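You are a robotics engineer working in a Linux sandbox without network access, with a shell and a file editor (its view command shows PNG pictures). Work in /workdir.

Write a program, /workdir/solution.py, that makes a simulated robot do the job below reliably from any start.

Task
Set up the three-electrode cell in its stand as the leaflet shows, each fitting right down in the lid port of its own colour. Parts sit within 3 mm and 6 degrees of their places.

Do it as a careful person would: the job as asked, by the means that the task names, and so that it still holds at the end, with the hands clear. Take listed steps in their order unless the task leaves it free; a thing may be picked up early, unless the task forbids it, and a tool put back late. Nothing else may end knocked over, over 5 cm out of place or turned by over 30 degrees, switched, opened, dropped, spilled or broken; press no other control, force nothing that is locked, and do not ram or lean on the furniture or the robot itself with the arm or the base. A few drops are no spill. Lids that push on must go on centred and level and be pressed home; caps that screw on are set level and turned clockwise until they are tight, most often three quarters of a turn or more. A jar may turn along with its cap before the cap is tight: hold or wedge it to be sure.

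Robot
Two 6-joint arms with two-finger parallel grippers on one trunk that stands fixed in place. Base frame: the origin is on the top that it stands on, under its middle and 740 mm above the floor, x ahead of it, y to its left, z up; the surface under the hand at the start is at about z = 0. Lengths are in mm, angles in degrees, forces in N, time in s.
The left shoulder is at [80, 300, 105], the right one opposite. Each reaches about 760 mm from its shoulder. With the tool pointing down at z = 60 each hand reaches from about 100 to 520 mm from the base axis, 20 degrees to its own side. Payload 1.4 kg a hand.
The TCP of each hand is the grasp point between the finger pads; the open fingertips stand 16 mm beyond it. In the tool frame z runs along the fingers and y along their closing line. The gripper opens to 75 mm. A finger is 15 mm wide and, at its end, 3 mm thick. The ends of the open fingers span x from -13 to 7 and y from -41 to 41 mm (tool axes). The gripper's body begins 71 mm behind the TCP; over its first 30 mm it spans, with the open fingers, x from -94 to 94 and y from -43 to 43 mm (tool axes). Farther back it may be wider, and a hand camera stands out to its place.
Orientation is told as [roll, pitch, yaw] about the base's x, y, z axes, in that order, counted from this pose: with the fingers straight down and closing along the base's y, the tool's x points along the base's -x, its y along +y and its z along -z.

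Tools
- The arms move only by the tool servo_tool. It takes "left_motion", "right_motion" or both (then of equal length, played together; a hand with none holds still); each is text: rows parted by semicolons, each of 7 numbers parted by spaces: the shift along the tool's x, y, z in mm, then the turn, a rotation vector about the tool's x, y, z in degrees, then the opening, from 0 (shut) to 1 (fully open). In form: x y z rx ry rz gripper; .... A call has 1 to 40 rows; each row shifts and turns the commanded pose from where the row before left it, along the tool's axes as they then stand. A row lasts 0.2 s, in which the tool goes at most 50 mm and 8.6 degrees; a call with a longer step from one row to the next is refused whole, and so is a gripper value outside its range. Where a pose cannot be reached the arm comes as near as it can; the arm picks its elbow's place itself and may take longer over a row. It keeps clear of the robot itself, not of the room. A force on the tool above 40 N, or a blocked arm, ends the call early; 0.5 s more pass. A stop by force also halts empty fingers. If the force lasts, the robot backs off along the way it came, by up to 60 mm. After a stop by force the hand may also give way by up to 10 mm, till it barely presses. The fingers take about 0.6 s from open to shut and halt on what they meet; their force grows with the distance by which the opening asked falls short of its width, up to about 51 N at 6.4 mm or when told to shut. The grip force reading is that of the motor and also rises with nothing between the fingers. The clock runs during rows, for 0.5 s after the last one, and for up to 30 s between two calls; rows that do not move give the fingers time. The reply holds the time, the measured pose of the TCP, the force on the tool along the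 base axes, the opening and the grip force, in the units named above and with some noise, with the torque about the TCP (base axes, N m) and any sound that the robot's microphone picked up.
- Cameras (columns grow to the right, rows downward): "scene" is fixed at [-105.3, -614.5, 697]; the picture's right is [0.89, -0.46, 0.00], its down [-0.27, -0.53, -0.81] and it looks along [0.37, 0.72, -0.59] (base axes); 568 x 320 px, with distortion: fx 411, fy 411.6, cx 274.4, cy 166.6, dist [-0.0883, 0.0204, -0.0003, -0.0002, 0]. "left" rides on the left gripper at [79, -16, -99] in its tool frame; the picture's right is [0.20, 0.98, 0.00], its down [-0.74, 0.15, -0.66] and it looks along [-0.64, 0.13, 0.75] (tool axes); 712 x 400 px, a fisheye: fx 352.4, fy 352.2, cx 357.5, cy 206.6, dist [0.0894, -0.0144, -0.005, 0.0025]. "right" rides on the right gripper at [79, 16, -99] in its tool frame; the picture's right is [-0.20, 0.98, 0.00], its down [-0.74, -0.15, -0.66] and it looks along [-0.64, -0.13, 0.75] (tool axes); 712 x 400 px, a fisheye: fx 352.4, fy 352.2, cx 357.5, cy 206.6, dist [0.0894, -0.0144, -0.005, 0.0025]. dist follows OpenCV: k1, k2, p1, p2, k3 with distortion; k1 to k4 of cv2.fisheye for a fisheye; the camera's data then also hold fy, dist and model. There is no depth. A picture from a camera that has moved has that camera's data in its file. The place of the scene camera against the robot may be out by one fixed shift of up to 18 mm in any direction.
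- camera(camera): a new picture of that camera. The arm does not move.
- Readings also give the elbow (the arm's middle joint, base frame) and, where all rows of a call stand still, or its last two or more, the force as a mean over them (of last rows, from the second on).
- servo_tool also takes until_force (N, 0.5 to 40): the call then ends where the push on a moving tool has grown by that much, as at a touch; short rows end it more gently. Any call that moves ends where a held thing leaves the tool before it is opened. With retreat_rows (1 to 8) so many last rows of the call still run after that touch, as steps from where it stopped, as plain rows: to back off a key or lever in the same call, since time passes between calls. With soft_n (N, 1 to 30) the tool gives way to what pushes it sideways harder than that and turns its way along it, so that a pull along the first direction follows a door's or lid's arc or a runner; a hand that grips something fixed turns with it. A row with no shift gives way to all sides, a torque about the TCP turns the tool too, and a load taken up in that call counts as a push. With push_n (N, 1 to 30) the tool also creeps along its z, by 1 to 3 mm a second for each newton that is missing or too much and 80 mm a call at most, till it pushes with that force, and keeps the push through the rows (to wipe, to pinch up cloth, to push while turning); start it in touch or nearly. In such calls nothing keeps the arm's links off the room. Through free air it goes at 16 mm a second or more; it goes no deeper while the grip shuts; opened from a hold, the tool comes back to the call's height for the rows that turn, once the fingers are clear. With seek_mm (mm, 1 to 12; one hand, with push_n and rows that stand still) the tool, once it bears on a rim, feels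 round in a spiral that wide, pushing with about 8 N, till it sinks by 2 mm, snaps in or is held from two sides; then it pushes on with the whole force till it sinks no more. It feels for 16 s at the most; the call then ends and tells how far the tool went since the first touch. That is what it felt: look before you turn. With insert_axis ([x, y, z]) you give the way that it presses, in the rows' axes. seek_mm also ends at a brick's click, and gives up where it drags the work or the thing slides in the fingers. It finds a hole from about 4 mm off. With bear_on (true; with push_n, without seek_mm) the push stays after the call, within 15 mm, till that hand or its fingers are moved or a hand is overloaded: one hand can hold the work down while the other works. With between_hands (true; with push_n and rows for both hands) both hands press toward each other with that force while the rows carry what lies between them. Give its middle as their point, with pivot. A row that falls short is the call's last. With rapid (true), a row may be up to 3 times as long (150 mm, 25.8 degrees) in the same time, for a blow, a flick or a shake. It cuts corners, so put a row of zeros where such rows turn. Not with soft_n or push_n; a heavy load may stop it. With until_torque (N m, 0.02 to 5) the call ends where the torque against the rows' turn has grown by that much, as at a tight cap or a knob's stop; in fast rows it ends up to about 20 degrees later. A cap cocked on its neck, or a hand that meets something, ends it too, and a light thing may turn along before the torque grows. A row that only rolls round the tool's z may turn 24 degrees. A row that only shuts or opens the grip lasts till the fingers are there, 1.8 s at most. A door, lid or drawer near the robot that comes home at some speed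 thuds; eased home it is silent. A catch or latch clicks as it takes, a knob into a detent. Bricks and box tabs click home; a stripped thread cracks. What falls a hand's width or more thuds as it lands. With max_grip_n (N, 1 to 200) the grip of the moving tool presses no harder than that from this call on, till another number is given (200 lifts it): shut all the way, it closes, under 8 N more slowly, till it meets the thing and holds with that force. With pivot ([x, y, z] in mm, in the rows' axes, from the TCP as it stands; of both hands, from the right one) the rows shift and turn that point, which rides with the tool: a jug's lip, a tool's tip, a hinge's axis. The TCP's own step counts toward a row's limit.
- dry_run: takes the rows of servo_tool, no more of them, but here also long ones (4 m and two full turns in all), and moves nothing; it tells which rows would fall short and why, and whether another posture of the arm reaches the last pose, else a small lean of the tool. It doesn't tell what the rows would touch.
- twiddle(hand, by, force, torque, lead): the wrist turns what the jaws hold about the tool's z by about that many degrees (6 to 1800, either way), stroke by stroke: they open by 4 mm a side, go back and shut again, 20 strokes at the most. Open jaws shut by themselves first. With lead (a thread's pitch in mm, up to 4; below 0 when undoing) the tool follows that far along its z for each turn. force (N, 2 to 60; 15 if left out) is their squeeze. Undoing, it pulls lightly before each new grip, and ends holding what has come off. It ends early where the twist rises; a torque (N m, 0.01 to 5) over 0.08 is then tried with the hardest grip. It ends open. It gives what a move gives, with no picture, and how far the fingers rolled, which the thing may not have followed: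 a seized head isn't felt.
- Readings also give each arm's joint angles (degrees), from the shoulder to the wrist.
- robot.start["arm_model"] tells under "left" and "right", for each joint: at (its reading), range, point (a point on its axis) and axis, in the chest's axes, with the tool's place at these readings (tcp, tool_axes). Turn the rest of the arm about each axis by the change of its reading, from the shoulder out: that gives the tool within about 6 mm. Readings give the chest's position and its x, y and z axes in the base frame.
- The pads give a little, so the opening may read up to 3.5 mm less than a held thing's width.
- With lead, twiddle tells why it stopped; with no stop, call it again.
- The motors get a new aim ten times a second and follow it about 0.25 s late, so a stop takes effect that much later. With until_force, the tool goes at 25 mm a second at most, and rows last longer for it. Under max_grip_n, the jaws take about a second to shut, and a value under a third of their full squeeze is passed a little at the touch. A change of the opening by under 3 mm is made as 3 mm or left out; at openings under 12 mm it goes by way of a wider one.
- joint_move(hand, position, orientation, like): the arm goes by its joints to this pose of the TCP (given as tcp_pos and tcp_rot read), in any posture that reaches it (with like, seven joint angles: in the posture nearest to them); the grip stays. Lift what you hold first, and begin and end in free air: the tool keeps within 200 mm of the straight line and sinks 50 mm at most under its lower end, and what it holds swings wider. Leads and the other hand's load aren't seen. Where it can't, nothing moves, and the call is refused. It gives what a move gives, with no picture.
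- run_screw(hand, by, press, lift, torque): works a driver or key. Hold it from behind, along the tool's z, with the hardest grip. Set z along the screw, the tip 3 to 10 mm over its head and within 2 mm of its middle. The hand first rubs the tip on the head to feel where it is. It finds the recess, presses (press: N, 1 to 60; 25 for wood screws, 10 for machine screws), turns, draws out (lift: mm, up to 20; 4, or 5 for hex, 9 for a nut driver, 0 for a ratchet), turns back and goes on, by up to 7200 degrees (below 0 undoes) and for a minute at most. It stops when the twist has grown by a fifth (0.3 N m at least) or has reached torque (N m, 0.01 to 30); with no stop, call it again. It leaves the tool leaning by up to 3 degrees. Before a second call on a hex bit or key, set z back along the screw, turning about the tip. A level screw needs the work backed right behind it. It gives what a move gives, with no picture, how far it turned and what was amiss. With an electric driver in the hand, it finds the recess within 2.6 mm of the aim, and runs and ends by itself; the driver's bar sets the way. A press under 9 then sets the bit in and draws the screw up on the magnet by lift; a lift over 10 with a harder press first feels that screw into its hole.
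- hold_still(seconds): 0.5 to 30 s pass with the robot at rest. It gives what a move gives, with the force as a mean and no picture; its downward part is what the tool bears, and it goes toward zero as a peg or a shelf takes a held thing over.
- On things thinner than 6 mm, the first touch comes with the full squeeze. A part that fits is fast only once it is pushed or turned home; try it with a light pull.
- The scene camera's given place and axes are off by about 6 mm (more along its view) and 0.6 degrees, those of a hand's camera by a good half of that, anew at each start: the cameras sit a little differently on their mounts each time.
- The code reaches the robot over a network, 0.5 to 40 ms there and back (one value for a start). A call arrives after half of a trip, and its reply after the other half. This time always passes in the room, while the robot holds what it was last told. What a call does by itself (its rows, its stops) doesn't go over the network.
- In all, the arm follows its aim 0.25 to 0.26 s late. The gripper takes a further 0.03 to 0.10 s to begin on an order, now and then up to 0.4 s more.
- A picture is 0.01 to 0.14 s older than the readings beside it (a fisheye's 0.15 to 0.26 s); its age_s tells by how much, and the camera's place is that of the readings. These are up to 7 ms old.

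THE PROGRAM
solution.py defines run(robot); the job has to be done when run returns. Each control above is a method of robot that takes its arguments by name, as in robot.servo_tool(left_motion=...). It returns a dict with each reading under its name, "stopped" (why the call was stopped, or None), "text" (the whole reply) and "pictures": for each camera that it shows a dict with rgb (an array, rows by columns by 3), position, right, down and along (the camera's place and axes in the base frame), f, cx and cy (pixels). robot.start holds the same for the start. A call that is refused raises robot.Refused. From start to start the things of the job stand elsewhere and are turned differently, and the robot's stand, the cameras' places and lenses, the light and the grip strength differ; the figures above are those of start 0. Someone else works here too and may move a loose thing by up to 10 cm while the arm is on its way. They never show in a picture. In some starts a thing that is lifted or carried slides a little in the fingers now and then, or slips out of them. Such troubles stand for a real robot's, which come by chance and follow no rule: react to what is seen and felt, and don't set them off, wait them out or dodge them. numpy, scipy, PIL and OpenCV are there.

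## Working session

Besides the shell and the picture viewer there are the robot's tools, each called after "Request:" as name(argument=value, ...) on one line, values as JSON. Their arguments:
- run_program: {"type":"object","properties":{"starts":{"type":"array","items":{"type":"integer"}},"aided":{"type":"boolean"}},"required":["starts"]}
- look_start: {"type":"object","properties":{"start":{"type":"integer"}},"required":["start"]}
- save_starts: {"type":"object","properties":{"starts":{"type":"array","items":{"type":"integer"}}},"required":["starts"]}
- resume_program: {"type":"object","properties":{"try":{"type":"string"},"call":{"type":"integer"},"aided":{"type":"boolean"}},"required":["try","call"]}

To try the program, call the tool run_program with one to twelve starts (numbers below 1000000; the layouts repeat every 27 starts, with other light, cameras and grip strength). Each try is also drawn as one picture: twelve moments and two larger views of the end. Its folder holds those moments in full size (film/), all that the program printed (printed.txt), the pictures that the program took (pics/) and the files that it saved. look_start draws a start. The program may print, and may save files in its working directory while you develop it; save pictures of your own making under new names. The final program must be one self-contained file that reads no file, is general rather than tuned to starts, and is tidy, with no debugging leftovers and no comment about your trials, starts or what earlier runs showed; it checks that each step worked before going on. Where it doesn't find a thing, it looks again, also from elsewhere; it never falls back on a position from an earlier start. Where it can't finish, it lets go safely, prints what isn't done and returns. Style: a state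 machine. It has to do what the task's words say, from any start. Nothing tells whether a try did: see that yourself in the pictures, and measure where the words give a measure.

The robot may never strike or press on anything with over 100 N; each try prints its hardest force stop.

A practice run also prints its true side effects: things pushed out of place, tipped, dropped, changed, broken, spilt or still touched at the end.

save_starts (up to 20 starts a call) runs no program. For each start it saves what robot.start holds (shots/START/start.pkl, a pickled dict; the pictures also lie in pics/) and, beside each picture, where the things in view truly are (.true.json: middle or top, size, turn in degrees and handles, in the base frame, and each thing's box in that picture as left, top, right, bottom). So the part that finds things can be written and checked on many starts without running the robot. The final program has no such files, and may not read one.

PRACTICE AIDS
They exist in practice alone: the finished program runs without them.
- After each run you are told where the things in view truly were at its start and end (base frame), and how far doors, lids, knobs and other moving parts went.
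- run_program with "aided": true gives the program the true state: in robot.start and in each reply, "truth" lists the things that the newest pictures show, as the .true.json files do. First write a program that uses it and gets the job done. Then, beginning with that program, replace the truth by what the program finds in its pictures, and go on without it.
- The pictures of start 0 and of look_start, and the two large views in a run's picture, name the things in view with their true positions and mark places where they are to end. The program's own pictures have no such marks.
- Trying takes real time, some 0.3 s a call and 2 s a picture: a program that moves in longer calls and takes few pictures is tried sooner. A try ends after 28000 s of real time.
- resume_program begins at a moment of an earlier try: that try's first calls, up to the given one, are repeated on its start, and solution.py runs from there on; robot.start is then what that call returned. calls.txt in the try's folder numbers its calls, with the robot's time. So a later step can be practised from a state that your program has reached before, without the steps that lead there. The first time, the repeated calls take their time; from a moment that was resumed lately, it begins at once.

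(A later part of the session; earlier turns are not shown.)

```bash
cd /workdir; ls; wc -l src/*.py; cat src/80_job.py
```

```text
dev
pics
runs
shots
solution.py
src
start0
   96 src/10_geometry.py
  275 src/20_arm.py
  111 src/30_room.py
  107 src/40_view.py
  204 src/45_shapes.py
  155 src/50_fit.py
  116 src/55_model.py
  202 src/60_eyes.py
  184 src/70_plan.py
  481 src/80_job.py
 1931 total


# ---------------------------------------------------------------- the job

OVERHEAD, HOVER, PATIENCE = 190, 4, 12


def note(*words): #DEV
    print(*words) #DEV


class Job:
    """The state machine. Each state is a method that returns the next one; Trouble leads to recover."""

    def __init__(self, robot):
        self.robot = robot
        left, right = self.arms = Arm(robot, "left"), Arm(robot, "right")
        left.other, right.other = right, left
        self.model = Model(self.arms)
        self.things = self.model.things
        self.eyes = Eyes(robot, self.model)
        self.plan = Planner(robot, self.model, self.eyes)
        self.places = {name: (self.things[part.parent], part.seat) for name, part in PARTS.items()}
        self.slots = {name: (self.things["rack"], shift([x, 0, RACK_TOP])) for name, x in SLOTS.items()}
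        for name, slot in self.slots.items():
            self.model.put(self.things[name], *slot, IN_HOLE)
        self.todo, self.setbacks, self.inspections = list(PARTS), 0, 0
        self.name = self.goal = self.arm = self.hold = self.height = self.rise = self.twist = None

    def run(self, state):
        while state and self.setbacks < PATIENCE + 8:
            note("--", state.__name__, self.name) #DEV
            try:
                state = state()
            except (Trouble, self.robot.Refused) as trouble:
                print("Setback: %s." % trouble)
                self.setbacks += 1
                state = self.recover
        print("Not done: %s." % ", ".join(self.todo) if self.todo else "The cell is set up.")

    # ---- helpers

    @property
    def thing(self):
        return self.things[self.name]

    @property
    def part(self):
        return PARTS[self.name]

    @property
    def parking(self):
        """Whether the part is on its way to somewhere else than its place."""
        return self.goal is not self.places[self.name]

    def park(self):
        """Makes the part's goal its slot in the rack, or else a free spot on the table."""
        parent, local = self.places[self.name]
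        self.goal = self.slots.get(self.name) or (None, self.plan.free_spot(self.name, self.model.pose(parent) @ local))

    def seat(self, name, x=None):
        parent, local = self.goal if name == self.name else self.places[name]
        return self.model.pose(parent, x) @ local

    def lid_astray(self):
        """How far the lid is shifted (x, y) and turned from its place over the stand, and that place."""
        place = self.model.pose(self.things["stand"]) @ PARTS["cell"].seat @ self.places["lid"][1]
        M = inv(place) @ self.model.pose(self.things["lid"])
        return M[:2, 3], yaw_of(M), place

    def in_hand(self):
        return inv(self.arm.hand()) @ self.model.pose(self.thing)

    def offset(self, name):
        """Where a part's tip is from where it belongs, in the axes of its seat, and the covariance of that."""
        def tip(x):
            M = inv(self.seat(name, x)) @ self.model.pose(self.things[name], x)
            return shift(apply(M, [tip_of(name)])[..., 0, :] - tip_of(name))

        M, spread = self.model.expect(tip)
        return M[:3, 3], spread[:3, :3]

    def lean(self, name):
        return lean_of(inv(self.seat(name)) @ self.model.pose(self.things[name])) / RAD

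    def travel(self, arm, q, level=None):
        """Takes an arm to a posture by a free way, first clearing the other arm out of it if need be."""
        if arm.spare(q) < 0:
            raise Trouble("the %s arm cannot reach there" % arm.side)
        if not self.model.children(arm.other):
            path = self.plan.room(arm, others=[]).route(arm.q, q, level)
            self.give_way(arm.other, path[::max(1, len(path) // 6)][::-1], q)
        path = self.plan.room(arm).route(arm.q, q, level)
        arm.follow(path, 200 if level is None else 120)

    def give_way(self, arm, *postures):
        """Moves an idle arm aside if it is near the other arm in one of these postures."""
        room = self.plan.room(arm, others=np.vstack(postures))
        if room.apart(arm.q[None])[0] < 35:
            rests = np.array([self.rest(arm, side * RAD) for side in (0, 25, 50, 75)])
            goal = rests[np.argmax(np.minimum(room.clearance(rests), 25) + np.minimum(room.apart(rests), 60))]
            arm.follow(self.plan.room(arm).route(arm.q, goal), 200)

    @staticmethod
    def rest(arm, outward, radius=200, tilt=20):
        """A folded posture high over the table, turned outward from straight ahead."""
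        yaw = -arm.mirror * outward
        return arm.ik(hand_pose(arm.base + [radius * np.cos(yaw), radius * np.sin(yaw), 215], yaw, tilt * RAD))

    def visit(self, arm, postures):
        """Takes an arm to the first of the postures that it has a free way to."""
        for q in postures:
            with suppress(Trouble):
                return arm.follow(self.plan.room(arm).route(arm.q, q), 200)

    def search(self, names):
        """Looks over the table from ever new places until the named things are found."""
        for _ in range(14):
            missing = [name for name in names if self.things[name].lost]
            blind = [arm for arm in self.arms if not self.eyes.oriented(arm)]
            if not missing and not blind:
                return
            weights = sum(self.eyes.unseen[name] for name in missing or ["stand"])
            arms = [arm for arm in self.arms if not self.model.children(arm)]
            if blind and not self.things["stand"].lost:
                arms = blind[:1]
                weights = 1.0 * (norm(self.eyes.spots - self.model.pose(self.things["stand"])[:3, 3]) < 90)
            options = {arm: self.plan.overviews(arm, weights) for arm in arms}
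            arm = max(arms, key=lambda a: options[a][0][0] if options[a] else -1)
            self.visit(arm, [q for _, q in options[arm]])
            self.eyes.look(arm)
        missing = [name for name in names if self.things[name].lost]
        if missing:
            raise Trouble("the %s is not to be found" % " and the ".join(missing))

    def lose(self, thing):
        """Marks a thing on the table as gone from its place, so that it is sought, first of all near there."""
        thing.lost = True
        self.eyes.unseen[thing.name][:] = 0.1 + (norm(self.eyes.spots - self.model.pose(thing)[:3, 3]) < 140)
        raise Trouble("the %s is not where it was" % thing.name)

    def watch(self, postures, again=False):
        """Has the idle arm look at the part and its seat from where that tells most, keeping clear of the working
        arm in the postures. With again, it looks from where it is."""
        watcher, seat = self.arm.other, self.seat(self.name)
        if not again:
            mouth = tip_of(self.name) + [0, 0, self.part.depth]
            middle = inv(self.part.seat)[:2, 3]
            points = apply(seat, np.vstack([mouth + np.outer([4, 10, 20, self.part.depth + 8], UP),
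                                            circle(22 if self.name in PORTS else 38, mouth[2] + 1, 6, middle)]))
            if self.name == "lid" and not self.parking:
                points = np.vstack([points, apply(self.seat("cell"), circle(45, 10, 4))])
            R = seat[:3, :3]
            spread = np.linalg.inv(np.linalg.inv(R @ self.offset(self.name)[1] @ R.T) + np.eye(3) / 2 ** 2)
            self.visit(watcher, self.plan.closeups(watcher, postures, points, spread, self.thing))
        return self.eyes.look(watcher)

    def over_seat(self, height, steer=False):
        """The tool's pose that holds the part upright and so high above its seat. With steer, a fitting that is in
        its port takes the lid back to its place, going a little beyond for the play between them."""
        seat = self.seat(self.name)
        if steer and self.name in PORTS and not self.parking:
            moved, turned, place = self.lid_astray()
            place = place @ upright(*np.clip(-moved / 3, -0.4, 0.4), 0, np.clip(-turned / 2, -1.5 * RAD, 1.5 * RAD))
            seat[:2, 3] = (place @ self.part.seat)[:2, 3]
        return seat @ shift([0, 0, height]) @ self.twist @ inv(self.in_hand())

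    def column(self):
        """The working arm's postures high over the seat, just over it and in it."""
        return self.arm.solve(np.array([self.over_seat(height) for height in (self.rise, self.part.depth, 0)]))

    def run_in(self, beyond=0):
        """A stroke that ends with the part's tip just over its seat, or goes on so far."""
        self.arm.stroke(self.over_seat(self.part.depth + HOVER), apply(self.in_hand(), [tip_of(self.name)])[0], -UP, beyond)

    def disturb(self):
        """Allows for the play of the cell in its stand and of the parts in their seats, after one of them was touched."""
        for name, play in dict(cell=doubt(0.4, 0.4, 0, 0.3, 0.3, 0), lid=doubt(0.3, 0.3, 0.05, 0.2, 0.2, 2)).items():
            if name not in self.todo:
                self.model.loosen(self.things[name], play)
        for name in self.model.children(self.things["lid"]):
            self.model.loosen(self.things[name], doubt(0.15, 0.15, 0, 0.7, 0.7, 0))

    def raise_hand(self, arm, least):
        """Takes a hand straight up by at least so much, and on until it is clear, as far as the arm reaches."""
        heights = np.arange(least % 5, 150, 5)
        poses = shift(np.outer(heights, UP)) @ arm.hand()
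        postures = arm.solve(poses)
        reachable = np.minimum.accumulate(arm.spare(postures)) > min(arm.spare(arm.q), 1) - 0.5
        merit = np.minimum(heights - least, 0) + np.minimum(self.plan.room(arm, others=[]).clearance(postures), 12) - heights / 1000
        if reachable.any():
            arm.slide(poses[np.argmax(merit[reachable])], 45)

    def read_label(self):
        """Finds out which long side of the stand has the label, and so which way round the lid goes."""
        for arm, side in [(arm, side) for side in (-1, 1) for arm in self.arms]:
            if abs(self.eyes.label) < 6:
                points = apply(self.model.pose(self.things["stand"]), [(x, 57 * side, 8) for x in (0, -60, 60)])
                self.visit(arm, self.plan.closeups(arm, [arm.other.q] * 2, points, np.eye(3), None))
                self.eyes.look(arm)
        note("label", self.eyes.label) #DEV
        self.places["lid"] = self.things["cell"], PARTS["lid"].seat @ turn(2, np.pi * (self.eyes.label < 0))

    def set_down(self):
        """Supposes that the part rests on its seat, or somewhat higher, until pictures tell."""
        parent, local = self.goal
        if parent is None:
            self.model.put(self.thing, None, local @ self.twist, NUDGED)
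        else:
            self.model.put(self.thing, parent, local, doubt(0.5, 0.5, 3, 0.7, 0.7, 4 * (self.name == "lid")))

    def sits(self, name):
        """Whether a part is right down in its seat and, where that is its business, the lid is not turned."""
        offset = self.offset(name)[0]
        note("sits", name, offset.round(2), "lean %.1f lid %.1f" % (self.lean(name), self.lid_astray()[1] / RAD), self.lid_astray()[0].round(1)) #DEV
        return offset[2] < 2 and self.lean(name) < 4 and (name not in ("lid", "blue") or abs(self.lid_astray()[1]) < 4.5 * RAD)

    def find_grip(self):
        self.plan.open_up(self.model.pose(self.thing)[:3, 3], self.seat(self.name)[:3, 3])
        return self.plan.grip(self.name, self.seat(self.name), self.goal[0])

    def holding(self):
        return abs(self.arm.width - self.part.width + 1) < 4

    # ---- states

    def survey(self):
        """Folds both arms up and finds the stand, the parts and the leaflet."""
        for arm in self.arms:
            arm.opening = 0
            outward = -arm.mirror * arm.q[0]
            arm.follow(np.vstack([np.linspace(arm.q, self.rest(arm, outward, 300), 20),
                                  np.linspace(self.rest(arm, outward, 300), self.rest(arm, outward), 20)]), 150)
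        for outward in (-40, 10, -15, -65):
            for arm in self.arms:
                missing = any(self.things[name].lost for name in FOUND) or not self.eyes.oriented(arm)
                if self.eyes.leaflet_score < 0.82 or missing and outward in (-40, 10):
                    self.visit(arm, [self.rest(arm, outward * RAD, 190, 16)])
                    self.eyes.look(arm)
        self.search(FOUND)
        return self.choose

    def choose(self):
        """Takes up the next part and decides how to grip it. If no grip gets it to its place, it is brought nearer first."""
        if not self.todo:
            return self.inspect
        if self.setbacks >= PATIENCE:
            return self.finish
        self.name = self.todo[0]
        self.search({"stand", self.thing.root().name})
        if self.name == "lid":
            self.read_label()
        self.goal = self.places[self.name]
        grip = self.find_grip()
        if not grip and self.name not in PORTS:
            self.park()
            self.setbacks += 1
            grip = self.find_grip()
        if not grip:
            self.setbacks += 3
            raise Trouble("no hand can carry the %s to its place" % self.name)
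        self.arm, self.hold, self.height, self.rise = grip
        note(self.arm.side, "tilt %.0f rise %.0f" % (180 - lean_of(self.hold) / RAD, self.rise)) #DEV
        return self.approach

    def approach(self):
        """Brings the open hand up to the part, checking from above and from close by that it is still there."""
        arm, was, seen = self.arm, self.model.pose(self.thing), {}
        arm.opening = self.part.openings[0] / OPEN
        low = stand_off(self.name)
        high = OVERHEAD - (was @ inv(self.hold))[2, 3]
        for lifts in np.arange(high, low + 25, -15), [low]:
            grip = self.model.pose(self.thing) @ inv(self.hold)
            postures = arm.solve(shift(np.outer(lifts, UP)) @ grip)
            postures = postures[arm.spare(postures) > 1]
            if len(postures):
                self.give_way(arm.other, arm.solve(np.array([grip, shift([0, 0, self.rise]) @ grip])))
                self.travel(arm, postures[0])
                seen = self.eyes.look(arm)
                moved = unsmall(inv(was) @ self.model.pose(self.thing)) / UNITS
                if norm(moved[:3]) > 12 or (self.name != "cell" and abs(moved[5]) > 8):
                    return self.choose
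        if not seen.get(self.name):
            self.lose(self.thing.root())
        return self.grasp

    def grasp(self):
        """Slides the jaws round the part, centres them and shuts them."""
        arm, part = self.arm, self.part
        grip = self.model.pose(self.thing) @ inv(self.hold)
        point = apply(self.hold, [(0, 0, self.height)])
        self.plan.tried.append(self.hold)
        arm.slide(grip, 45)
        for attempt in range(5):
            miss = apply(inv(arm.hand()) @ grip, point)[0] - point[0]
            note("grip miss", miss.round(1)) #DEV
            if abs(miss[1]) < (0.9 if self.name in PORTS else 1.5) and norm(miss) < 2.2 + 0.4 * attempt:
                break
            if attempt and norm(miss) > 9:
                raise Trouble("something is in the way of the jaws")
            arm.stroke(grip, point[0], -UP)
        hold = self.in_hand()
        arm.grip(0, part.force)
        note("width", arm.width, arm.reply[arm.side + "_grasp_force"]) #DEV
        if not self.holding():
            raise Trouble("the jaws did not shut on the %s" % self.name)
        if self.thing.parent:
            self.model.loosen(self.thing.root(), doubt(0.7, 0.7, 0, 0, 0, 0.4))
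        centre = shift([0, 0, self.height])
        askew = unsmall(hold @ inv(self.hold))
        hold = hold @ centre
        hold[1, 3], hold[:3, :3] = 0, (turn(1, askew[4]) @ self.hold)[:3, :3]
        pivot = shift(hold[:3, 3])
        hold = hold @ inv(centre)
        self.model.put(self.thing, arm, hold, spread_about(inv(hold) @ pivot, np.array([1.2, 0.25, 1.2, 0.5, 1.2, 0.5]))
                       + doubt(0, 0, 0, 0, 0, 2))
        return self.lift

    def lift(self):
        """Draws the part straight up and checks that it came along."""
        self.arm.slide(shift([0, 0, self.rise]) @ self.arm.hand(), 40)
        if not self.holding():
            raise Trouble("the %s slipped out of the jaws" % self.name)
        return self.carry

    def carry(self):
        """Brings the part upright over its seat and checks there that both are as thought."""
        arm = self.arm
        self.search(["stand"])
        self.plan.open_up(self.model.pose(self.thing)[:3, 3], self.seat(self.name)[:3, 3])
        self.twist, self.rise = self.plan.setting(arm, self.name, self.seat(self.name), self.goal[0])
        if self.twist is None:
            if self.parking and self.setbacks % 2:
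                self.goal = self.places[self.name]
            else:
                self.park()
            raise Trouble("the %s cannot be set down there as it is held" % self.name)
        was, column = self.seat(self.name), self.column()
        self.give_way(arm.other, column)
        self.travel(arm, column[0], arm.hand())
        if not self.holding():
            raise Trouble("the %s slipped out of the jaws" % self.name)
        self.model.loosen(self.thing, self.model.slack(self.thing) / 10)
        seen = self.eyes.look(arm)
        seen.update({name: True for name, shown in self.watch(column).items() if shown})
        if not (self.parking or seen.get("stand") or seen.get(self.part.parent)):
            self.lose(self.things["stand"])
        if norm((self.seat(self.name) - was)[:3, 3]) > 12:
            return self.carry
        return self.align if self.goal[0] else self.lower

    def align(self):
        """Lowers the part to just over its seat and centres it there, seen from two sides."""
        arm, leeway = self.arm, 1.3 if self.name == "cell" else 1
        arm.slide(self.over_seat(self.part.depth + HOVER + 3), 40)
        self.watch(None, again=True)
        mouth = apply(self.seat(self.name), [tip_of(self.name) + self.part.depth * UP])
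        if self.plan.lens(arm).shows(self.model.eye(arm), mouth, 5, 480)[0]:
            self.eyes.look(arm)
        for _ in range(2):
            offset, spread = self.offset(self.name)
            note("offset", offset.round(2), np.sqrt(np.diag(spread)).round(2), "lean %.1f" % self.lean(self.name)) #DEV
            if spread[0, 0] + spread[1, 1] < (0.5 * leeway) ** 2:
                break
            self.watch(self.column())
        for _ in range(3):
            for _ in range(3):
                self.run_in()
                note("   stroke", self.offset(self.name)[0].round(2), "lean %.1f" % self.lean(self.name)) #DEV
                offset = self.offset(self.name)[0]
                if norm(offset[:2]) < 0.8 * leeway or offset[2] < self.part.depth - 2:
                    break
            self.watch(None, again=True)
            offset, spread = self.offset(self.name)
            note("offset", offset.round(2), np.sqrt(np.diag(spread)).round(2), "lean %.1f" % self.lean(self.name)) #DEV
            if offset[2] < self.part.depth - 2.5 and norm(offset[:2]) < 2:
                return self.lower
            if norm(offset[:2]) < 1.1 * leeway and self.lean(self.name) < 2:
                break
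        return self.enter

    def enter(self):
        """Runs the part into the mouth of its seat and checks that it has gone in."""
        self.run_in(HOVER + 7.4)
        note("entered", self.offset(self.name)[0].round(2), self.arm.force) #DEV
        self.model.loosen(self.thing, self.model.slack(self.thing) / 4)
        self.disturb()
        self.watch(None, again=True)
        offset = self.offset(self.name)[0]
        note("seen", offset.round(2), "lean %.1f" % self.lean(self.name)) #DEV
        if offset[2] > self.part.depth - 3 or not self.holding():
            raise Trouble("the %s did not go in" % self.name)
        return self.lower

    def lower(self):
        """Lowers the part all the way, and again if it stays high or has left the lid out of place."""
        for attempt in range(4):
            if attempt or self.offset(self.name)[0][2] > 20:
                self.arm.slide(self.over_seat(min(12, self.part.depth - 4), True), 30, free=False)
                note("down", self.offset(self.name)[0].round(2), self.arm.force) #DEV
            self.arm.slide(self.over_seat(-min(attempt, 2), True), 25, free=False)
            note("down", self.offset(self.name)[0].round(2), self.arm.force) #DEV
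            self.disturb()
            self.watch(None, again=True)
            moved, turned, _ = self.lid_astray()
            astray = norm(moved) > 1.4 if self.name == "green" else self.name != "cell" and abs(turned) > 2.6 * RAD
            note("seen", self.offset(self.name)[0].round(2), "lean %.1f lid %.1f" % (self.lean(self.name), turned / RAD), moved.round(1)) #DEV
            if self.offset(self.name)[0][2] < 2.5 and (self.parking or not astray):
                break
        return self.release

    def release(self):
        """Opens the jaws and draws the hand straight up."""
        self.arm.grip(self.part.openings[1])
        self.set_down()
        self.raise_hand(self.arm, stand_off(self.name))
        self.disturb()
        return self.choose if self.parking else self.check

    def check(self):
        """Looks whether the part sits right down in its seat, and if it seems not to, again from elsewhere."""
        seen = self.eyes.look(self.arm).get(self.name)
        for attempt in range(3):
            if attempt:
                self.set_down()
            seen = self.watch([self.arm.q] * 2, again=not attempt).get(self.name) or seen and not attempt
            if seen and self.sits(self.name):
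                self.todo.remove(self.name)
                self.setbacks, self.plan.tried = 0, []
                return self.choose
        raise Trouble("the %s does not sit right" % self.name)

    def inspect(self):
        """Looks over the finished cell, from several sides if need be. Fittings that are amiss are put in once more."""
        self.inspections += 1
        amiss = list(PARTS)[1:]
        for arm in self.arms * 2:
            if amiss:
                for name in amiss:
                    self.model.loosen(self.things[name], doubt(0, 0, 1.5, 0, 0, 0))
                points = apply(self.seat("lid"), circle(22, LID_TOP, 6))
                self.visit(arm, self.plan.closeups(arm, [arm.other.q] * 2, points, np.eye(3), None))
                seen = self.eyes.look(arm)
                amiss = [name for name in amiss if seen.get(name) is False or not self.sits(name)]
        note("amiss", amiss) #DEV
        self.todo = amiss
        return self.choose if amiss and "lid" not in amiss and self.inspections < 2 else self.finish

    def recover(self):
        """Gets the hand clear after a setback and goes back to the step that makes up for it."""
        if self.arm is None:
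            return self.survey if self.setbacks < PATIENCE / 2 else self.finish
        if self.thing.parent is not self.arm:
            self.arm.grip(max(self.arm.width, self.part.openings[1]))
            self.raise_hand(self.arm, 25)
            return self.choose
        if not self.holding():
            return self.retrieve
        if not self.parking and (self.setbacks % 5 == 0 or self.setbacks >= PATIENCE):
            self.park()
        self.raise_hand(self.arm, 15)
        return self.carry

    def retrieve(self):
        """Finds a part that has left the jaws."""
        self.arm.grip(self.part.openings[0])
        self.thing.lost, self.thing.parent, self.thing.local = True, None, None
        self.raise_hand(self.arm, 50)
        self.eyes.look(self.arm)
        self.eyes.look(self.arm.other)
        return self.finish

    def finish(self):
        """Folds both arms up, clear of everything."""
        for arm in self.arms:
            self.visit(arm, [self.rest(arm, side * RAD) for side in (25, 0, 50)])


def run(robot):
    job = Job(robot)
    job.run(job.survey)
```

```bash
cd /workdir; cat src/10_geometry.py src/20_arm.py src/30_room.py
```

```text
from contextlib import suppress
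from functools import cached_property

import numpy as np
import cv2
from scipy.spatial.transform import Rotation

RAD = np.pi / 180
UNITS = np.array([1, 1, 1, RAD, RAD, RAD])
UP = np.array([0, 0, 1.0])
RNG = np.random.default_rng(0)


class Trouble(Exception):
    """A step did not work out; the state machine decides what comes next."""


# ---------------------------------------------------------------- geometry

def shift(p):
    p = np.asarray(p, float)
    M = np.zeros(p.shape[:-1] + (4, 4)) + np.eye(4)
    M[..., :3, 3] = p
    return M


def turn(axis, angle):
    angle = np.asarray(angle, float)
    M = np.zeros(angle.shape + (4, 4)) + np.eye(4)
    i, j = (axis + 1) % 3, (axis + 2) % 3
    M[..., i, i] = M[..., j, j] = np.cos(angle)
    M[..., j, i] = np.sin(angle)
    M[..., i, j] = -M[..., j, i]
    return M


def inv(M):
    return np.linalg.inv(M)


def apply(M, X):
    """Carries points (n, 3) by one pose or by a stack of poses."""
    return np.asarray(X, float) @ np.swapaxes(M[..., :3, :3], -1, -2) + M[..., None, :3, 3]


def small(d):
    """The pose made of a shift d[:3] and a rotation vector d[3:]."""
    d = np.asarray(d, float)
    M = shift(d[..., :3])
    M[..., :3, :3] = Rotation.from_rotvec(d[..., 3:].reshape(-1, 3)).as_matrix().reshape(d.shape[:-1] + (3, 3))
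    return M


def unsmall(M):
    w = Rotation.from_matrix(M[..., :3, :3].reshape(-1, 3, 3)).as_rotvec()
    return np.concatenate([M[..., :3, 3], w.reshape(M.shape[:-2] + (3,))], -1)


def spread_about(M, sigma):
    """The covariance of a small pose that has the deviations sigma (mm, degrees) in the axes of the frame M."""
    H = unsmall(M @ small(1e-4 * np.diag(sigma * UNITS)) @ inv(M)) / 1e-4
    return H.T @ H


def norm(X):
    return np.linalg.norm(X, axis=-1)


def unit(X):
    return X / (norm(X)[..., None] + 1e-12)


def wrap(angle, period=2 * np.pi):
    return (angle + period / 2) % period - period / 2


def upright(x, y, z, yaw):
    return shift(np.stack(np.broadcast_arrays(x, y, z), -1)) @ turn(2, yaw)


def yaw_of(M):
    return np.arctan2(M[..., 1, 0], M[..., 0, 0])


def lean_of(M):
    return np.arccos(np.clip(M[..., 2, 2], -1, 1))


def hand_pose(p, yaw, tilt):
    """The tool at p with level jaws, its fingers raised from straight down by tilt towards yaw."""
    return shift(p) @ turn(2, yaw) @ turn(1, np.pi - np.asarray(tilt))


def between(A, B, n):
    """n poses along the straight line from A to B, both ends included."""
    return A @ small(np.linspace(0, 1, n)[:, None] * unsmall(inv(A) @ B))


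# ---------------------------------------------------------------- the arms

LINKS = np.array([[0, 0, 0], [20, 0, 105], [0, 0, 264], [-60, 0, 245], [0, 0, 74], [0, 0, 0.]])
AXES = (2, 1, 1, 1, 0, 2)
TOOL = np.array([44.1, 0, 166.3])
USED = [0, 1, 3, 4, 5, 6]
OPEN = 75.0
RUN_UP = 18
WRIST_LAG = 0.09
DRAG_PER_LOAD = np.array([0, 0.4, 0, 0.7, 1.5, 0])
LINK_BALLS = {
    0: [(0, 0, 35, 48), (20, 0, 105, 50)],
    1: [(0, 0, z, 40) for z in (60, 110, 160, 210)] + [(0, 0, 264, 46)],
    2: [(-60, 0, z, 38) for z in (40, 90, 140, 190, 245)],
    3: [(-35, 0, 35, 36), (-60, 0, 74, 42)],
}
# Cuts through a finger: z, near x, far x, thickness.
FINGER = np.array([[16, 6.7, -5.5, 2.8], [8, 7.2, -11.6, 3.9], [0, 7.6, -17.8, 5], [-10, 8, -25.4, 7.5],
                   [-22, 9, -35, 13], [-38, 10, -50, 20], [-58, 12, -75, 28]])
MASSES = ((1, (0, 0, 130), 1.2), (2, (-50, 0, 130), 1.0), (3, (-40, 0, 60), 0.45), (5, (0, 0, 70), 0.9))

# What sets the true arm apart from its readings: the base's pose, the joints' zeros, their play and their give under
# load, the camera's seat, and a rest in the joints and at the tool that changes as the arm moves.
BASE, ZERO, PLAY, GIVE, SEAT, REST = (slice(k, k + 6) for k in range(0, 36, 6))
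STRAY = slice(36, 39)
ERROR_UNITS = np.r_[UNITS, [RAD] * 18, UNITS, [RAD] * 6, 1, 1, 1]
ERROR_MEAN = ERROR_UNITS * np.r_[0, 0, 0, 0, -0.9, 0, [0] * 6, 0, 0.3, 0, 0.25, 0.2, 0, 0, 0.04, 0.06, 0.3, 0.4, 0, [0] * 15]
ERROR_SIGMA = ERROR_UNITS * np.r_[20, 20, 12, 0.5, 0.6, 0.3, 1.2, 0.8, 1.2, 3.5, 3, 3, 0, 0.15, 0.1, 0.15, 0.15, 0.2,
                                  0, 0.05, 0.1, 0.4, 0.4, 0.4, 1.8, 1.8, 4.2, 0.35, 0.35, 0.35,
                                  0.1, 0.1, 0.12, 0.2, 0.2, 0.2, 0.6, 0.6, 0.6]


class Arm:
    """One arm: its kinematics, its shape, and moves that make up for the friction of its joints."""

    def __init__(self, robot, side):
        self.robot, self.side, self.other = robot, side, None
        model = robot.start["arm_model"][side]
        self.mirror = model["axis"][0][2]
        self.base = np.array(model["point"][0]) * [1, 1, 0]
        ends = (np.array(model["range"])[USED].T - [0, 0, 0, 0, 90, 0]) * RAD
        ends[:, [0, 4, 5]] *= self.mirror
        self.ends = np.sort(ends, 0)
        self.low = np.maximum(self.ends[0], np.array([-115, -50, 32, -180, -180, -180]) * RAD)
        self.high = np.minimum(self.ends[1], np.array([115, 180, 180, 180, 180, 180]) * RAD)
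        self.read(robot.start)
        self.mount = inv(self.tcp) @ camera_pose(robot.start["pictures"][side])
        self.error = ERROR_MEAN.copy()
        self.aim = self.tcp
        self.opening = self.width / OPEN
        self.sag = np.zeros(6)
        self.drag = np.array([0.45, 0.32, 0.85, 0.52, 0.55, 0.65]) * RAD
        self.doubt = np.tile(np.diag([0.5, 0.2]) ** 2, (6, 1, 1))

    def read(self, reply):
        self.reply = reply
        self.tcp = shift(reply[self.side + "_tcp_pos"])
        rotation = Rotation.from_euler("xyz", reply[self.side + "_tcp_rot"], degrees=True)
        self.tcp[:3, :3] = rotation.as_matrix() * [-1, 1, -1]
        joints = (np.array(reply[self.side + "_joint angles"])[USED] - [0, 0, 0, 0, 90, 0]) * RAD
        joints[[0, 4, 5]] *= self.mirror
        solved = self.ik(self.tcp)
        self.q = solved if np.abs(solved - joints).max() < RAD else joints
        self.width = reply[self.side + "_gripper_width"]
        self.force = np.array(reply[self.side + "_contact_force"])

    def frames(self, q):
        """The frames of the six links and of the tool, as the readings have them."""
        M, out = shift(self.base), []
        for j in range(6):
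            M = M @ shift(LINKS[j]) @ turn(AXES[j], q[..., j])
            out.append(M)
        return out + [M @ shift(TOOL)]

    def fk(self, q):
        return self.frames(q)[-1]

    def load(self, q):
        """The torque of the arm's weight on each joint, in N m."""
        frames, load = self.frames(q), np.zeros(q.shape)
        for link, centre, mass in MASSES:
            at = apply(frames[link], [centre])[..., 0, :]
            for j in range(1, link + 1):
                lever, axis = at - frames[j][..., :3, 3], frames[j][..., :3, AXES[j]]
                load[..., j] += 0.00981 * mass * (lever[..., 0] * axis[..., 1] - lever[..., 1] * axis[..., 0])
        return load

    def true_frames(self, q, error=None):
        """Where the links and the tool really are at the readings q."""
        error = self.error if error is None else error
        load = self.load(q)
        bent = q + error[..., ZERO] + error[..., REST] + error[..., PLAY] * np.tanh(load / 0.1) + error[..., GIVE] * load
        seat = shift(self.base + error[..., STRAY]) @ small(error[..., BASE]) @ shift(-self.base)
        return [seat @ M for M in self.frames(bent)]

    def hand(self, q=None):
        return self.true_frames(self.q if q is None else q)[-1]

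    def lens_seat(self, error=None):
        return self.mount @ small((self.error if error is None else error)[..., SEAT])

    def solve(self, T):
        """The readings at which the tool really is at T."""
        aim = T
        for _ in range(4):
            q = self.ik(aim)
            aim = aim @ inv(self.hand(np.nan_to_num(q))) @ T
        return np.where(np.isnan(q), q, self.ik(aim))

    def ik(self, T):
        """Joint angles with the elbow up; NaN where the pose is out of reach."""
        R = T[..., :3, :3]
        wrist = T[..., :3, 3] - R @ TOOL - self.base
        pan = np.arctan2(wrist[..., 1], wrist[..., 0])
        R = turn(2, -pan)[..., :3, :3] @ R
        pitch = np.arctan2(R[..., 0, 2], R[..., 2, 2]) % (2 * np.pi)
        u = norm(wrist[..., :2]) - LINKS[1, 0] - LINKS[4, 2] * np.sin(pitch)
        v = wrist[..., 2] - LINKS[1, 2] - LINKS[4, 2] * np.cos(pitch)
        a, b = norm(LINKS[2:4])
        with np.errstate(invalid="ignore"):
            bend = np.arccos((u * u + v * v - a * a - b * b) / (2 * a * b))
        shoulder = np.arctan2(u, v) - np.arctan2(b * np.sin(bend), a + b * np.cos(bend))
        elbow = bend - np.arctan2(LINKS[3, 0], LINKS[3, 2])
        return np.stack([pan, shoulder, elbow, pitch - shoulder - elbow, -np.arcsin(np.clip(R[..., 1, 2], -1, 1)),
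                         np.arctan2(R[..., 1, 0], R[..., 1, 1])], -1)

    def spare(self, q):
        """How far the joints are from their ends, in degrees, and the wrist from coming over the base."""
        pitch = np.cumsum(q[..., 1:4], -1)
        radius = LINKS[1, 0] + np.sin(pitch) @ LINKS[2:5, 2] + np.cos(pitch) @ LINKS[2:5, 0]
        spare = np.minimum(np.minimum(q - self.low, self.high - q).min(-1) / RAD, (radius - 70) / 3)
        return np.nan_to_num(spare, nan=-99)

    def hand_balls(self, width):
        """The gripper as balls (x, y, z, radius) in the tool frame."""
        balls = [(-44, 0, z, 35) for z in (-170, -140, -110)]
        balls += [(x, y, -80, 21) for x in (-72, -44, -16) for y in (-28, 0, 28)]
        eye = self.mount[:3, 3]
        balls += [(*(eye + k * ([-15, 0, -125] - eye)), r) for k, r in ((0, 19), (0.3, 12), (0.55, 12), (0.8, 12))]
        for z, near, far, thick in FINGER:
            r = thick / 2
            for x in np.linspace(near - r, far + r, 2 if z > 10 else 3):
                balls += [(x, side * (width / 2 + r), min(z, 16 - r), r) for side in (-1, 1)]
        return np.array(balls, float)

    def balls(self, frames, in_hand):
        """The links and the balls that ride with the tool, in the base frame: centres and radii."""
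        groups = [(frames[j], np.array(b, float)) for j, b in LINK_BALLS.items()] + [(frames[-1], in_hand)]
        return (np.concatenate([apply(M, b[:, :3]) for M, b in groups], -2),
                np.concatenate([b[:, 3] for _, b in groups]))

    def hides(self, q, points, eyes, with_hand=True):
        """Which points the arm at the readings q hides from their eyes."""
        frames = self.true_frames(q)
        balls = self.hand_balls(self.width)
        centres, radii = self.balls(frames, balls[(balls[:, 3] > 8) & with_hand])
        way, to = (points - eyes)[:, None], centres - eyes[:, None]
        t = np.clip((way * to).sum(-1) / (way * way).sum(-1), 0, 1)
        hidden = (norm(t[..., None] * way - to) < radii).any(1)
        x, y, z = apply(inv(frames[-1]), points[:, None] - unit(way) * np.arange(1, 110, 2)[:, None]).T
        near, far, thick = (np.interp(-z, -FINGER[:, 0], FINGER[:, k]) for k in (1, 2, 3))
        inside = (z < 17) & (z > -75) & (x < near + 1) & (x > far - 1) & (np.abs(np.abs(y) - (self.width + thick) / 2 - 1) < thick / 2 + 0.5)
        return hidden | inside.any(0) & with_hand

    def play(self, poses, **options):
        """Sends commanded poses, one to a row, or to several where the step is too long for one."""
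        poses = np.concatenate([self.aim[None], poses])
        steps = unsmall(inv(poses[:-1]) @ poses[1:]) / UNITS
        pieces = np.maximum(norm(steps[:, :3]) // 48, norm(steps[:, 3:]) // 8.4).astype(int)
        poses = np.concatenate([between(a, b, n + 2)[1:] for a, b, n in zip(poses, poses[1:], pieces)])
        for first in range(0, len(poses), 40):
            chunk = np.concatenate([self.aim[None], poses[first:first + 40]])
            steps = unsmall(inv(chunk[:-1]) @ chunk[1:]) / UNITS
            rows = "; ".join(" ".join("%.4f" % v for v in (*step, self.opening)) for step in steps)
            reply = self.robot.servo_tool(**{self.side + "_motion": rows}, **options)
            self.read(reply)
            if norm(reply[self.other.side + "_tcp_pos"] - self.other.tcp[:3, 3]) > 0.8:
                self.other.read(reply)
            self.aim = chunk[-1]
            if reply["stopped"] or "out of reach" in reply["text"]:
                self.aim = self.fk(self.q + self.sag)
                self.doubt[:, 0, 0] += 0.5
                raise Trouble("the %s arm stopped short (%s)" % (self.side, reply["stopped"] or "out of reach"))

    def paced(self, path, speed, dwell=0):
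        """Rows along a dense line of joint angles, easing in and out and dwelling so many rows at each; speed is in mm/s."""
        poses = self.fk(path)
        steps = unsmall(inv(poses[:-1]) @ poses[1:])
        rows = np.maximum(norm(steps[:, :3]) / (0.2 * speed), norm(steps[:, 3:]) / (min(7.5, 0.1 * speed) * RAD))
        along = np.r_[0, np.cumsum(rows + dwell + 1e-9)]
        count = int(np.ceil(along[-1]))
        pace = np.r_[0.35, 0.7, np.ones(count - 2), 0.7, 0.35] if count > 2 else np.ones(count)
        return np.transpose([np.interp(np.cumsum(pace) / pace.sum() * along[-1], along, joint) for joint in path.T])

    def follow(self, path, speed, free=True):
        """Runs along a dense line of joint angles and rests at its end. Each joint is led by its friction, and the
        slow wrist by its lag. A move that ends in free air teaches what the friction is."""
        start, goal = self.q, path[-1]
        path = np.vstack([start, path])
        edge, lead = start.copy(), np.zeros_like(path)
        for k in range(1, len(path)):
            moved = np.abs(path[k] - edge) > 0.06 * RAD
            lead[k] = np.where(moved, np.sign(path[k] - edge), lead[k - 1])
            edge = np.where(moved, path[k], edge)
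        if speed < 50:
            lead = np.where(lead != 0, lead, lead[np.argmax(lead != 0, 0), np.arange(6)])
        lead *= 1 + DRAG_PER_LOAD * np.abs(self.load(path))
        push = path + lead * self.drag
        if speed < 50:
            rows = [push[0], self.paced(push, speed)]
        else:
            ways = unit(np.diff(path, axis=0))
            rows = [self.paced(push, speed, 1.5 * norm(np.diff(ways, axis=0, prepend=ways[:1])))]
        rows = np.vstack(rows + [push[-1]] * 3 + [goal])
        rows[:-1, 3:] += WRIST_LAG / 0.2 * np.diff(rows[:, 3:], axis=0)
        self.play(self.fk(np.clip(rows + self.sag, self.ends[0] + 0.3 * RAD, self.ends[1] - 0.3 * RAD)))
        if free:
            self.learn(goal - self.q, lead[-1], np.abs(goal - start).max() / RAD)

    def learn(self, miss, way, travel):
        """Updates each joint's sag and friction from what it missed its goal by."""
        for j in np.flatnonzero(way):
            self.doubt[j] += np.diag([0.055 ** 2 + min(0.007 * travel, 0.2) ** 2, 0.01 ** 2])
            h = np.array([1, way[j]])
            gain = self.doubt[j] @ h / (h @ self.doubt[j] @ h + 0.3 ** 2)
            self.doubt[j] -= np.outer(gain, h @ self.doubt[j])
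            change = gain * np.clip(miss[j], -1.5 * RAD, 1.5 * RAD)
            self.sag[j] += change[0]
            self.drag[j] = np.clip(self.drag[j] + change[1], 0.05 * RAD, 2 * RAD)

    def slide(self, T, speed, free=True):
        """Takes the tool along a straight line to the true pose T."""
        here = self.hand()
        step = unsmall(inv(here) @ T) / UNITS
        path = self.solve(between(here, T, int(max(norm(step[:3]) / 3, norm(step[3:]))) + 2)[1:])
        if self.spare(path).min() < min(self.spare(self.q), 0) - 2:
            raise Trouble("the %s arm cannot reach there" % self.side)
        self.follow(path, speed, free)

    def stroke(self, T, point, axis, beyond=0):
        """Backs off against axis and runs in again, so that a point on the tool comes to rest where the tool at T has it,
        or passes there and goes on beyond. Joints start with a jerk, so each one either gets a run-up or is left alone."""
        line = self.solve(shift(np.r_[-RUN_UP, np.linspace(0, beyond, 6)][:, None] * axis) @ T)
        if self.spare(line).min() < -2:
            raise Trouble("the %s arm cannot reach there" % self.side)
        goal, run = line[1].copy(), line[1] - line[0]
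        tip = self.hand(goal + np.vstack([np.zeros(6), 1e-4 * np.eye(6)])) @ shift(point)
        J = (unsmall(inv(tip[0]) @ tip[1:]) * [1, 1, 1, 25, 25, 25]).T / 1e-4
        idle = np.abs(run) < 0.25 * RAD
        for still in (idle, idle & (np.arange(6) > 3), idle & False):
            change = np.where(still, self.q - goal, 0)
            change[~still] = np.linalg.lstsq(J[:, ~still], -J @ change, rcond=1e-3)[0]
            if norm(J @ change) < 0.35:
                break
        goal += change
        run = np.where(still, 0, np.where(idle, 1, np.sign(run)) * np.maximum(np.abs(run), RAD))
        path = goal - np.linspace(1, 0, 9)[1:, None] * run
        if beyond:
            path = np.vstack([path, goal + np.where(idle, 0, line[2:] - line[1])])
        self.follow(np.linspace(self.q, goal - run, 6)[1:], 60)
        self.follow(path, 25, free=not beyond)

    def grip(self, width, force=200):
        """Sets the jaws and waits for them."""
        self.opening = width / OPEN
        self.play(np.array([self.aim] * (8 if width == 0 else 4)), max_grip_n=force)


def camera_pose(picture):
    u, _, vt = np.linalg.svd(np.array([picture["right"], picture["down"], picture["along"]], float).T)
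    M = shift(picture["position"])
    M[:3, :3] = u @ vt
    return M


# ---------------------------------------------------------------- keeping clear

POLE = np.array([[0, 0, 35, 58]] + [[-0.15 * z, 0, z, 52] for z in range(90, 560, 50)], float)


CLUTTER = 150


def block_gaps(blocks, points):
    """The distance of points from the nearest block (x, y, yaw, half length, half width, rounding, top)."""
    gap = np.full(points.shape[:-1], 999.0)
    for x, y, yaw, a, b, r, top in blocks:
        u, v = points[..., 0] - x, points[..., 1] - y
        c, s = np.cos(yaw), np.sin(yaw)
        side = np.hypot(np.maximum(np.abs(u * c + v * s) - a, 0), np.maximum(np.abs(v * c - u * s) - b, 0)) - r
        above = points[..., 2] - top
        gap = np.minimum(gap, np.where((side > 0) & (above > 0), np.hypot(side, above), np.maximum(side, above)))
    return gap


class Room:
    """What one arm must keep clear of: the table, blocks on it, the camera pole and the other arm's balls.

    Outside the open areas, which are given as blocks too, it also stays above whatever else may stand on the table.
    If there is a floor, the blocks that a part stands on, the fingertips may come close to it and to the table.
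    """

    def __init__(self, arm, blocks, others, in_hand, areas, floor=None):
        self.arm, self.blocks, self.in_hand, self.areas, self.floor = arm, blocks, in_hand, areas, floor
        self.others = np.vstack([POLE, others])

    def clearance(self, q):
        """The least gap around the arm for each row of joint angles."""
        if len(q) > 1000:
            return np.concatenate([self.clearance(q[k:k + 1000]) for k in range(0, len(q), 1000)])
        valid = self.arm.spare(q) > -1
        centres, radii = self.arm.balls(self.arm.true_frames(q[valid]), self.in_hand)
        foot, upper = len(LINK_BALLS[0]), len(LINK_BALLS[0]) + len(LINK_BALLS[1])
        hand = len(radii) - len(self.in_hand)
        ground = np.minimum(block_gaps(self.floor or [], centres[:, foot:]), centres[:, foot:, 2])
        leeway = 0 if self.floor is None else np.where(radii[foot:] < 4, 10, 0)
        near = np.minimum(block_gaps(self.blocks, centres[:, foot:]), ground + leeway) - radii[foot:]
        low = np.maximum(centres[:, upper:, 2] - CLUTTER, -block_gaps(self.areas, centres[:, upper:])) - radii[upper:]
        apart = distances(centres[:, foot:], self.others[:, :3]) - radii[foot:, None] - self.others[:, 3]
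        own = distances(centres[:, hand:], centres[:, :upper]) - radii[hand:, None] - radii[:upper]
        gap = np.full(len(q), -99.0)
        gap[valid] = np.min([near.min(1), low.min(1) + 10, apart.min((1, 2)) - 18, own.min((1, 2)) - 7], 0)
        return gap

    def apart(self, q):
        """The least gap between the arm and the other arm."""
        centres, radii = self.arm.balls(self.arm.true_frames(q), self.in_hand)
        return (distances(centres, self.others[len(POLE):, :3]) - radii[:, None] - self.others[len(POLE):, 3]).min((1, 2))

    def passable(self, a, b, margin):
        """Which of the straight lines in joint space from a to b are free."""
        a, b = np.broadcast_arrays(a, b)
        free = np.ones(len(a), bool)
        steps = int(np.abs(b - a).max(initial=0) / (2 * RAD)) + 2
        for part in (np.array([0.5]), np.linspace(0.1, 0.9, 6), np.linspace(0, 1, steps)):
            k = np.flatnonzero(free)
            if len(k):
                q = a[k, None] + part[:, None] * (b[k] - a[k])[:, None]
                free[k] = self.clearance(q.reshape(-1, 6)).reshape(len(k), -1).min(1) > margin
        return free

    def route(self, start, goal, level=None):
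        """A dense free line of joint angles. With level, a tool pose, the tool keeps that pose's lean on the way."""
        margin = min(20, self.clearance(np.array([start, goal])).min() - 1.5)
        corners = [start, goal] if self.passable(start[None], goal[None], margin)[0] else None
        for reach in (1, 0.5, 1.6, 0.5):
            corners = corners or self.detour(start, goal, margin, level, reach)
            margin = min(margin, max(0.7 * margin, 4))
        if not corners:
            raise Trouble("no free way for the %s arm" % self.arm.side)
        return np.concatenate([np.linspace(a, b, int(np.abs(b - a).max() / RAD) + 2)[1:] for a, b in zip(corners, corners[1:])])

    def detour(self, start, goal, margin, level, reach):
        """The corners of a free way over one or two stops, or None. They lie around its ends or stray by about reach."""
        arm, n = self.arm, 600
        ends = np.array([start, goal])
        if level is None:
            stops = ends[RNG.integers(0, 2, n)] + RNG.normal(0, 1, (n, 6)) * RNG.uniform(5, 35, (n, 1)) * reach * RAD
        else:
            T = arm.fk(start + RNG.choice([0, 0, 0.3, 0.5, 0.7, 1, 1], (n, 1)) * (goal - start))
            places = T[:, :3, 3] + RNG.normal(UP / 3, [1, 1, 0.6], (n, 3)) * RNG.uniform(10, 90, (n, 1)) * reach
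            stops = arm.ik(shift(places) @ turn(2, yaw_of(T) - yaw_of(level) + RNG.normal(0, 0.15, n)) @ shift(-level[:3, 3]) @ level)
        offsets = np.vstack([np.outer(np.arange(15, 150, 15), UP), circle(45 * reach, 0, 24)])
        near = arm.ik(shift(offsets)[:, None] @ arm.fk(ends)).reshape(-1, 6)
        stops = np.vstack([near, stops[np.argsort(effort(stops - start) + effort(stops - goal))]])
        stops = stops[arm.spare(stops) > 1]
        stops = stops[self.clearance(stops) > margin][:160]
        leave, arrive = stops[self.passable(start[None], stops, margin)], stops[self.passable(stops, goal[None], margin)]
        a, b = np.repeat(leave, len(arrive), 0), np.tile(arrive, (len(leave), 1))
        order = np.argsort(effort(a - start) + effort(a - b) + effort(b - goal))
        for batch in order[:100], order[100::len(order) // 500 + 1]:
            free = batch[self.passable(a[batch], b[batch], margin)]
            if len(free):
                return [start, a[free[0]], b[free[0]], goal]
        return None


def distances(A, B):
    square = (A * A).sum(-1)[..., :, None] + (B * B).sum(-1)[..., None, :] - 2 * A @ np.swapaxes(B, -1, -2)
    return np.sqrt(np.maximum(square, 0))


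def effort(change):
    return norm(change * [1, 1, 1, 0.6, 0.5, 0.3])
```

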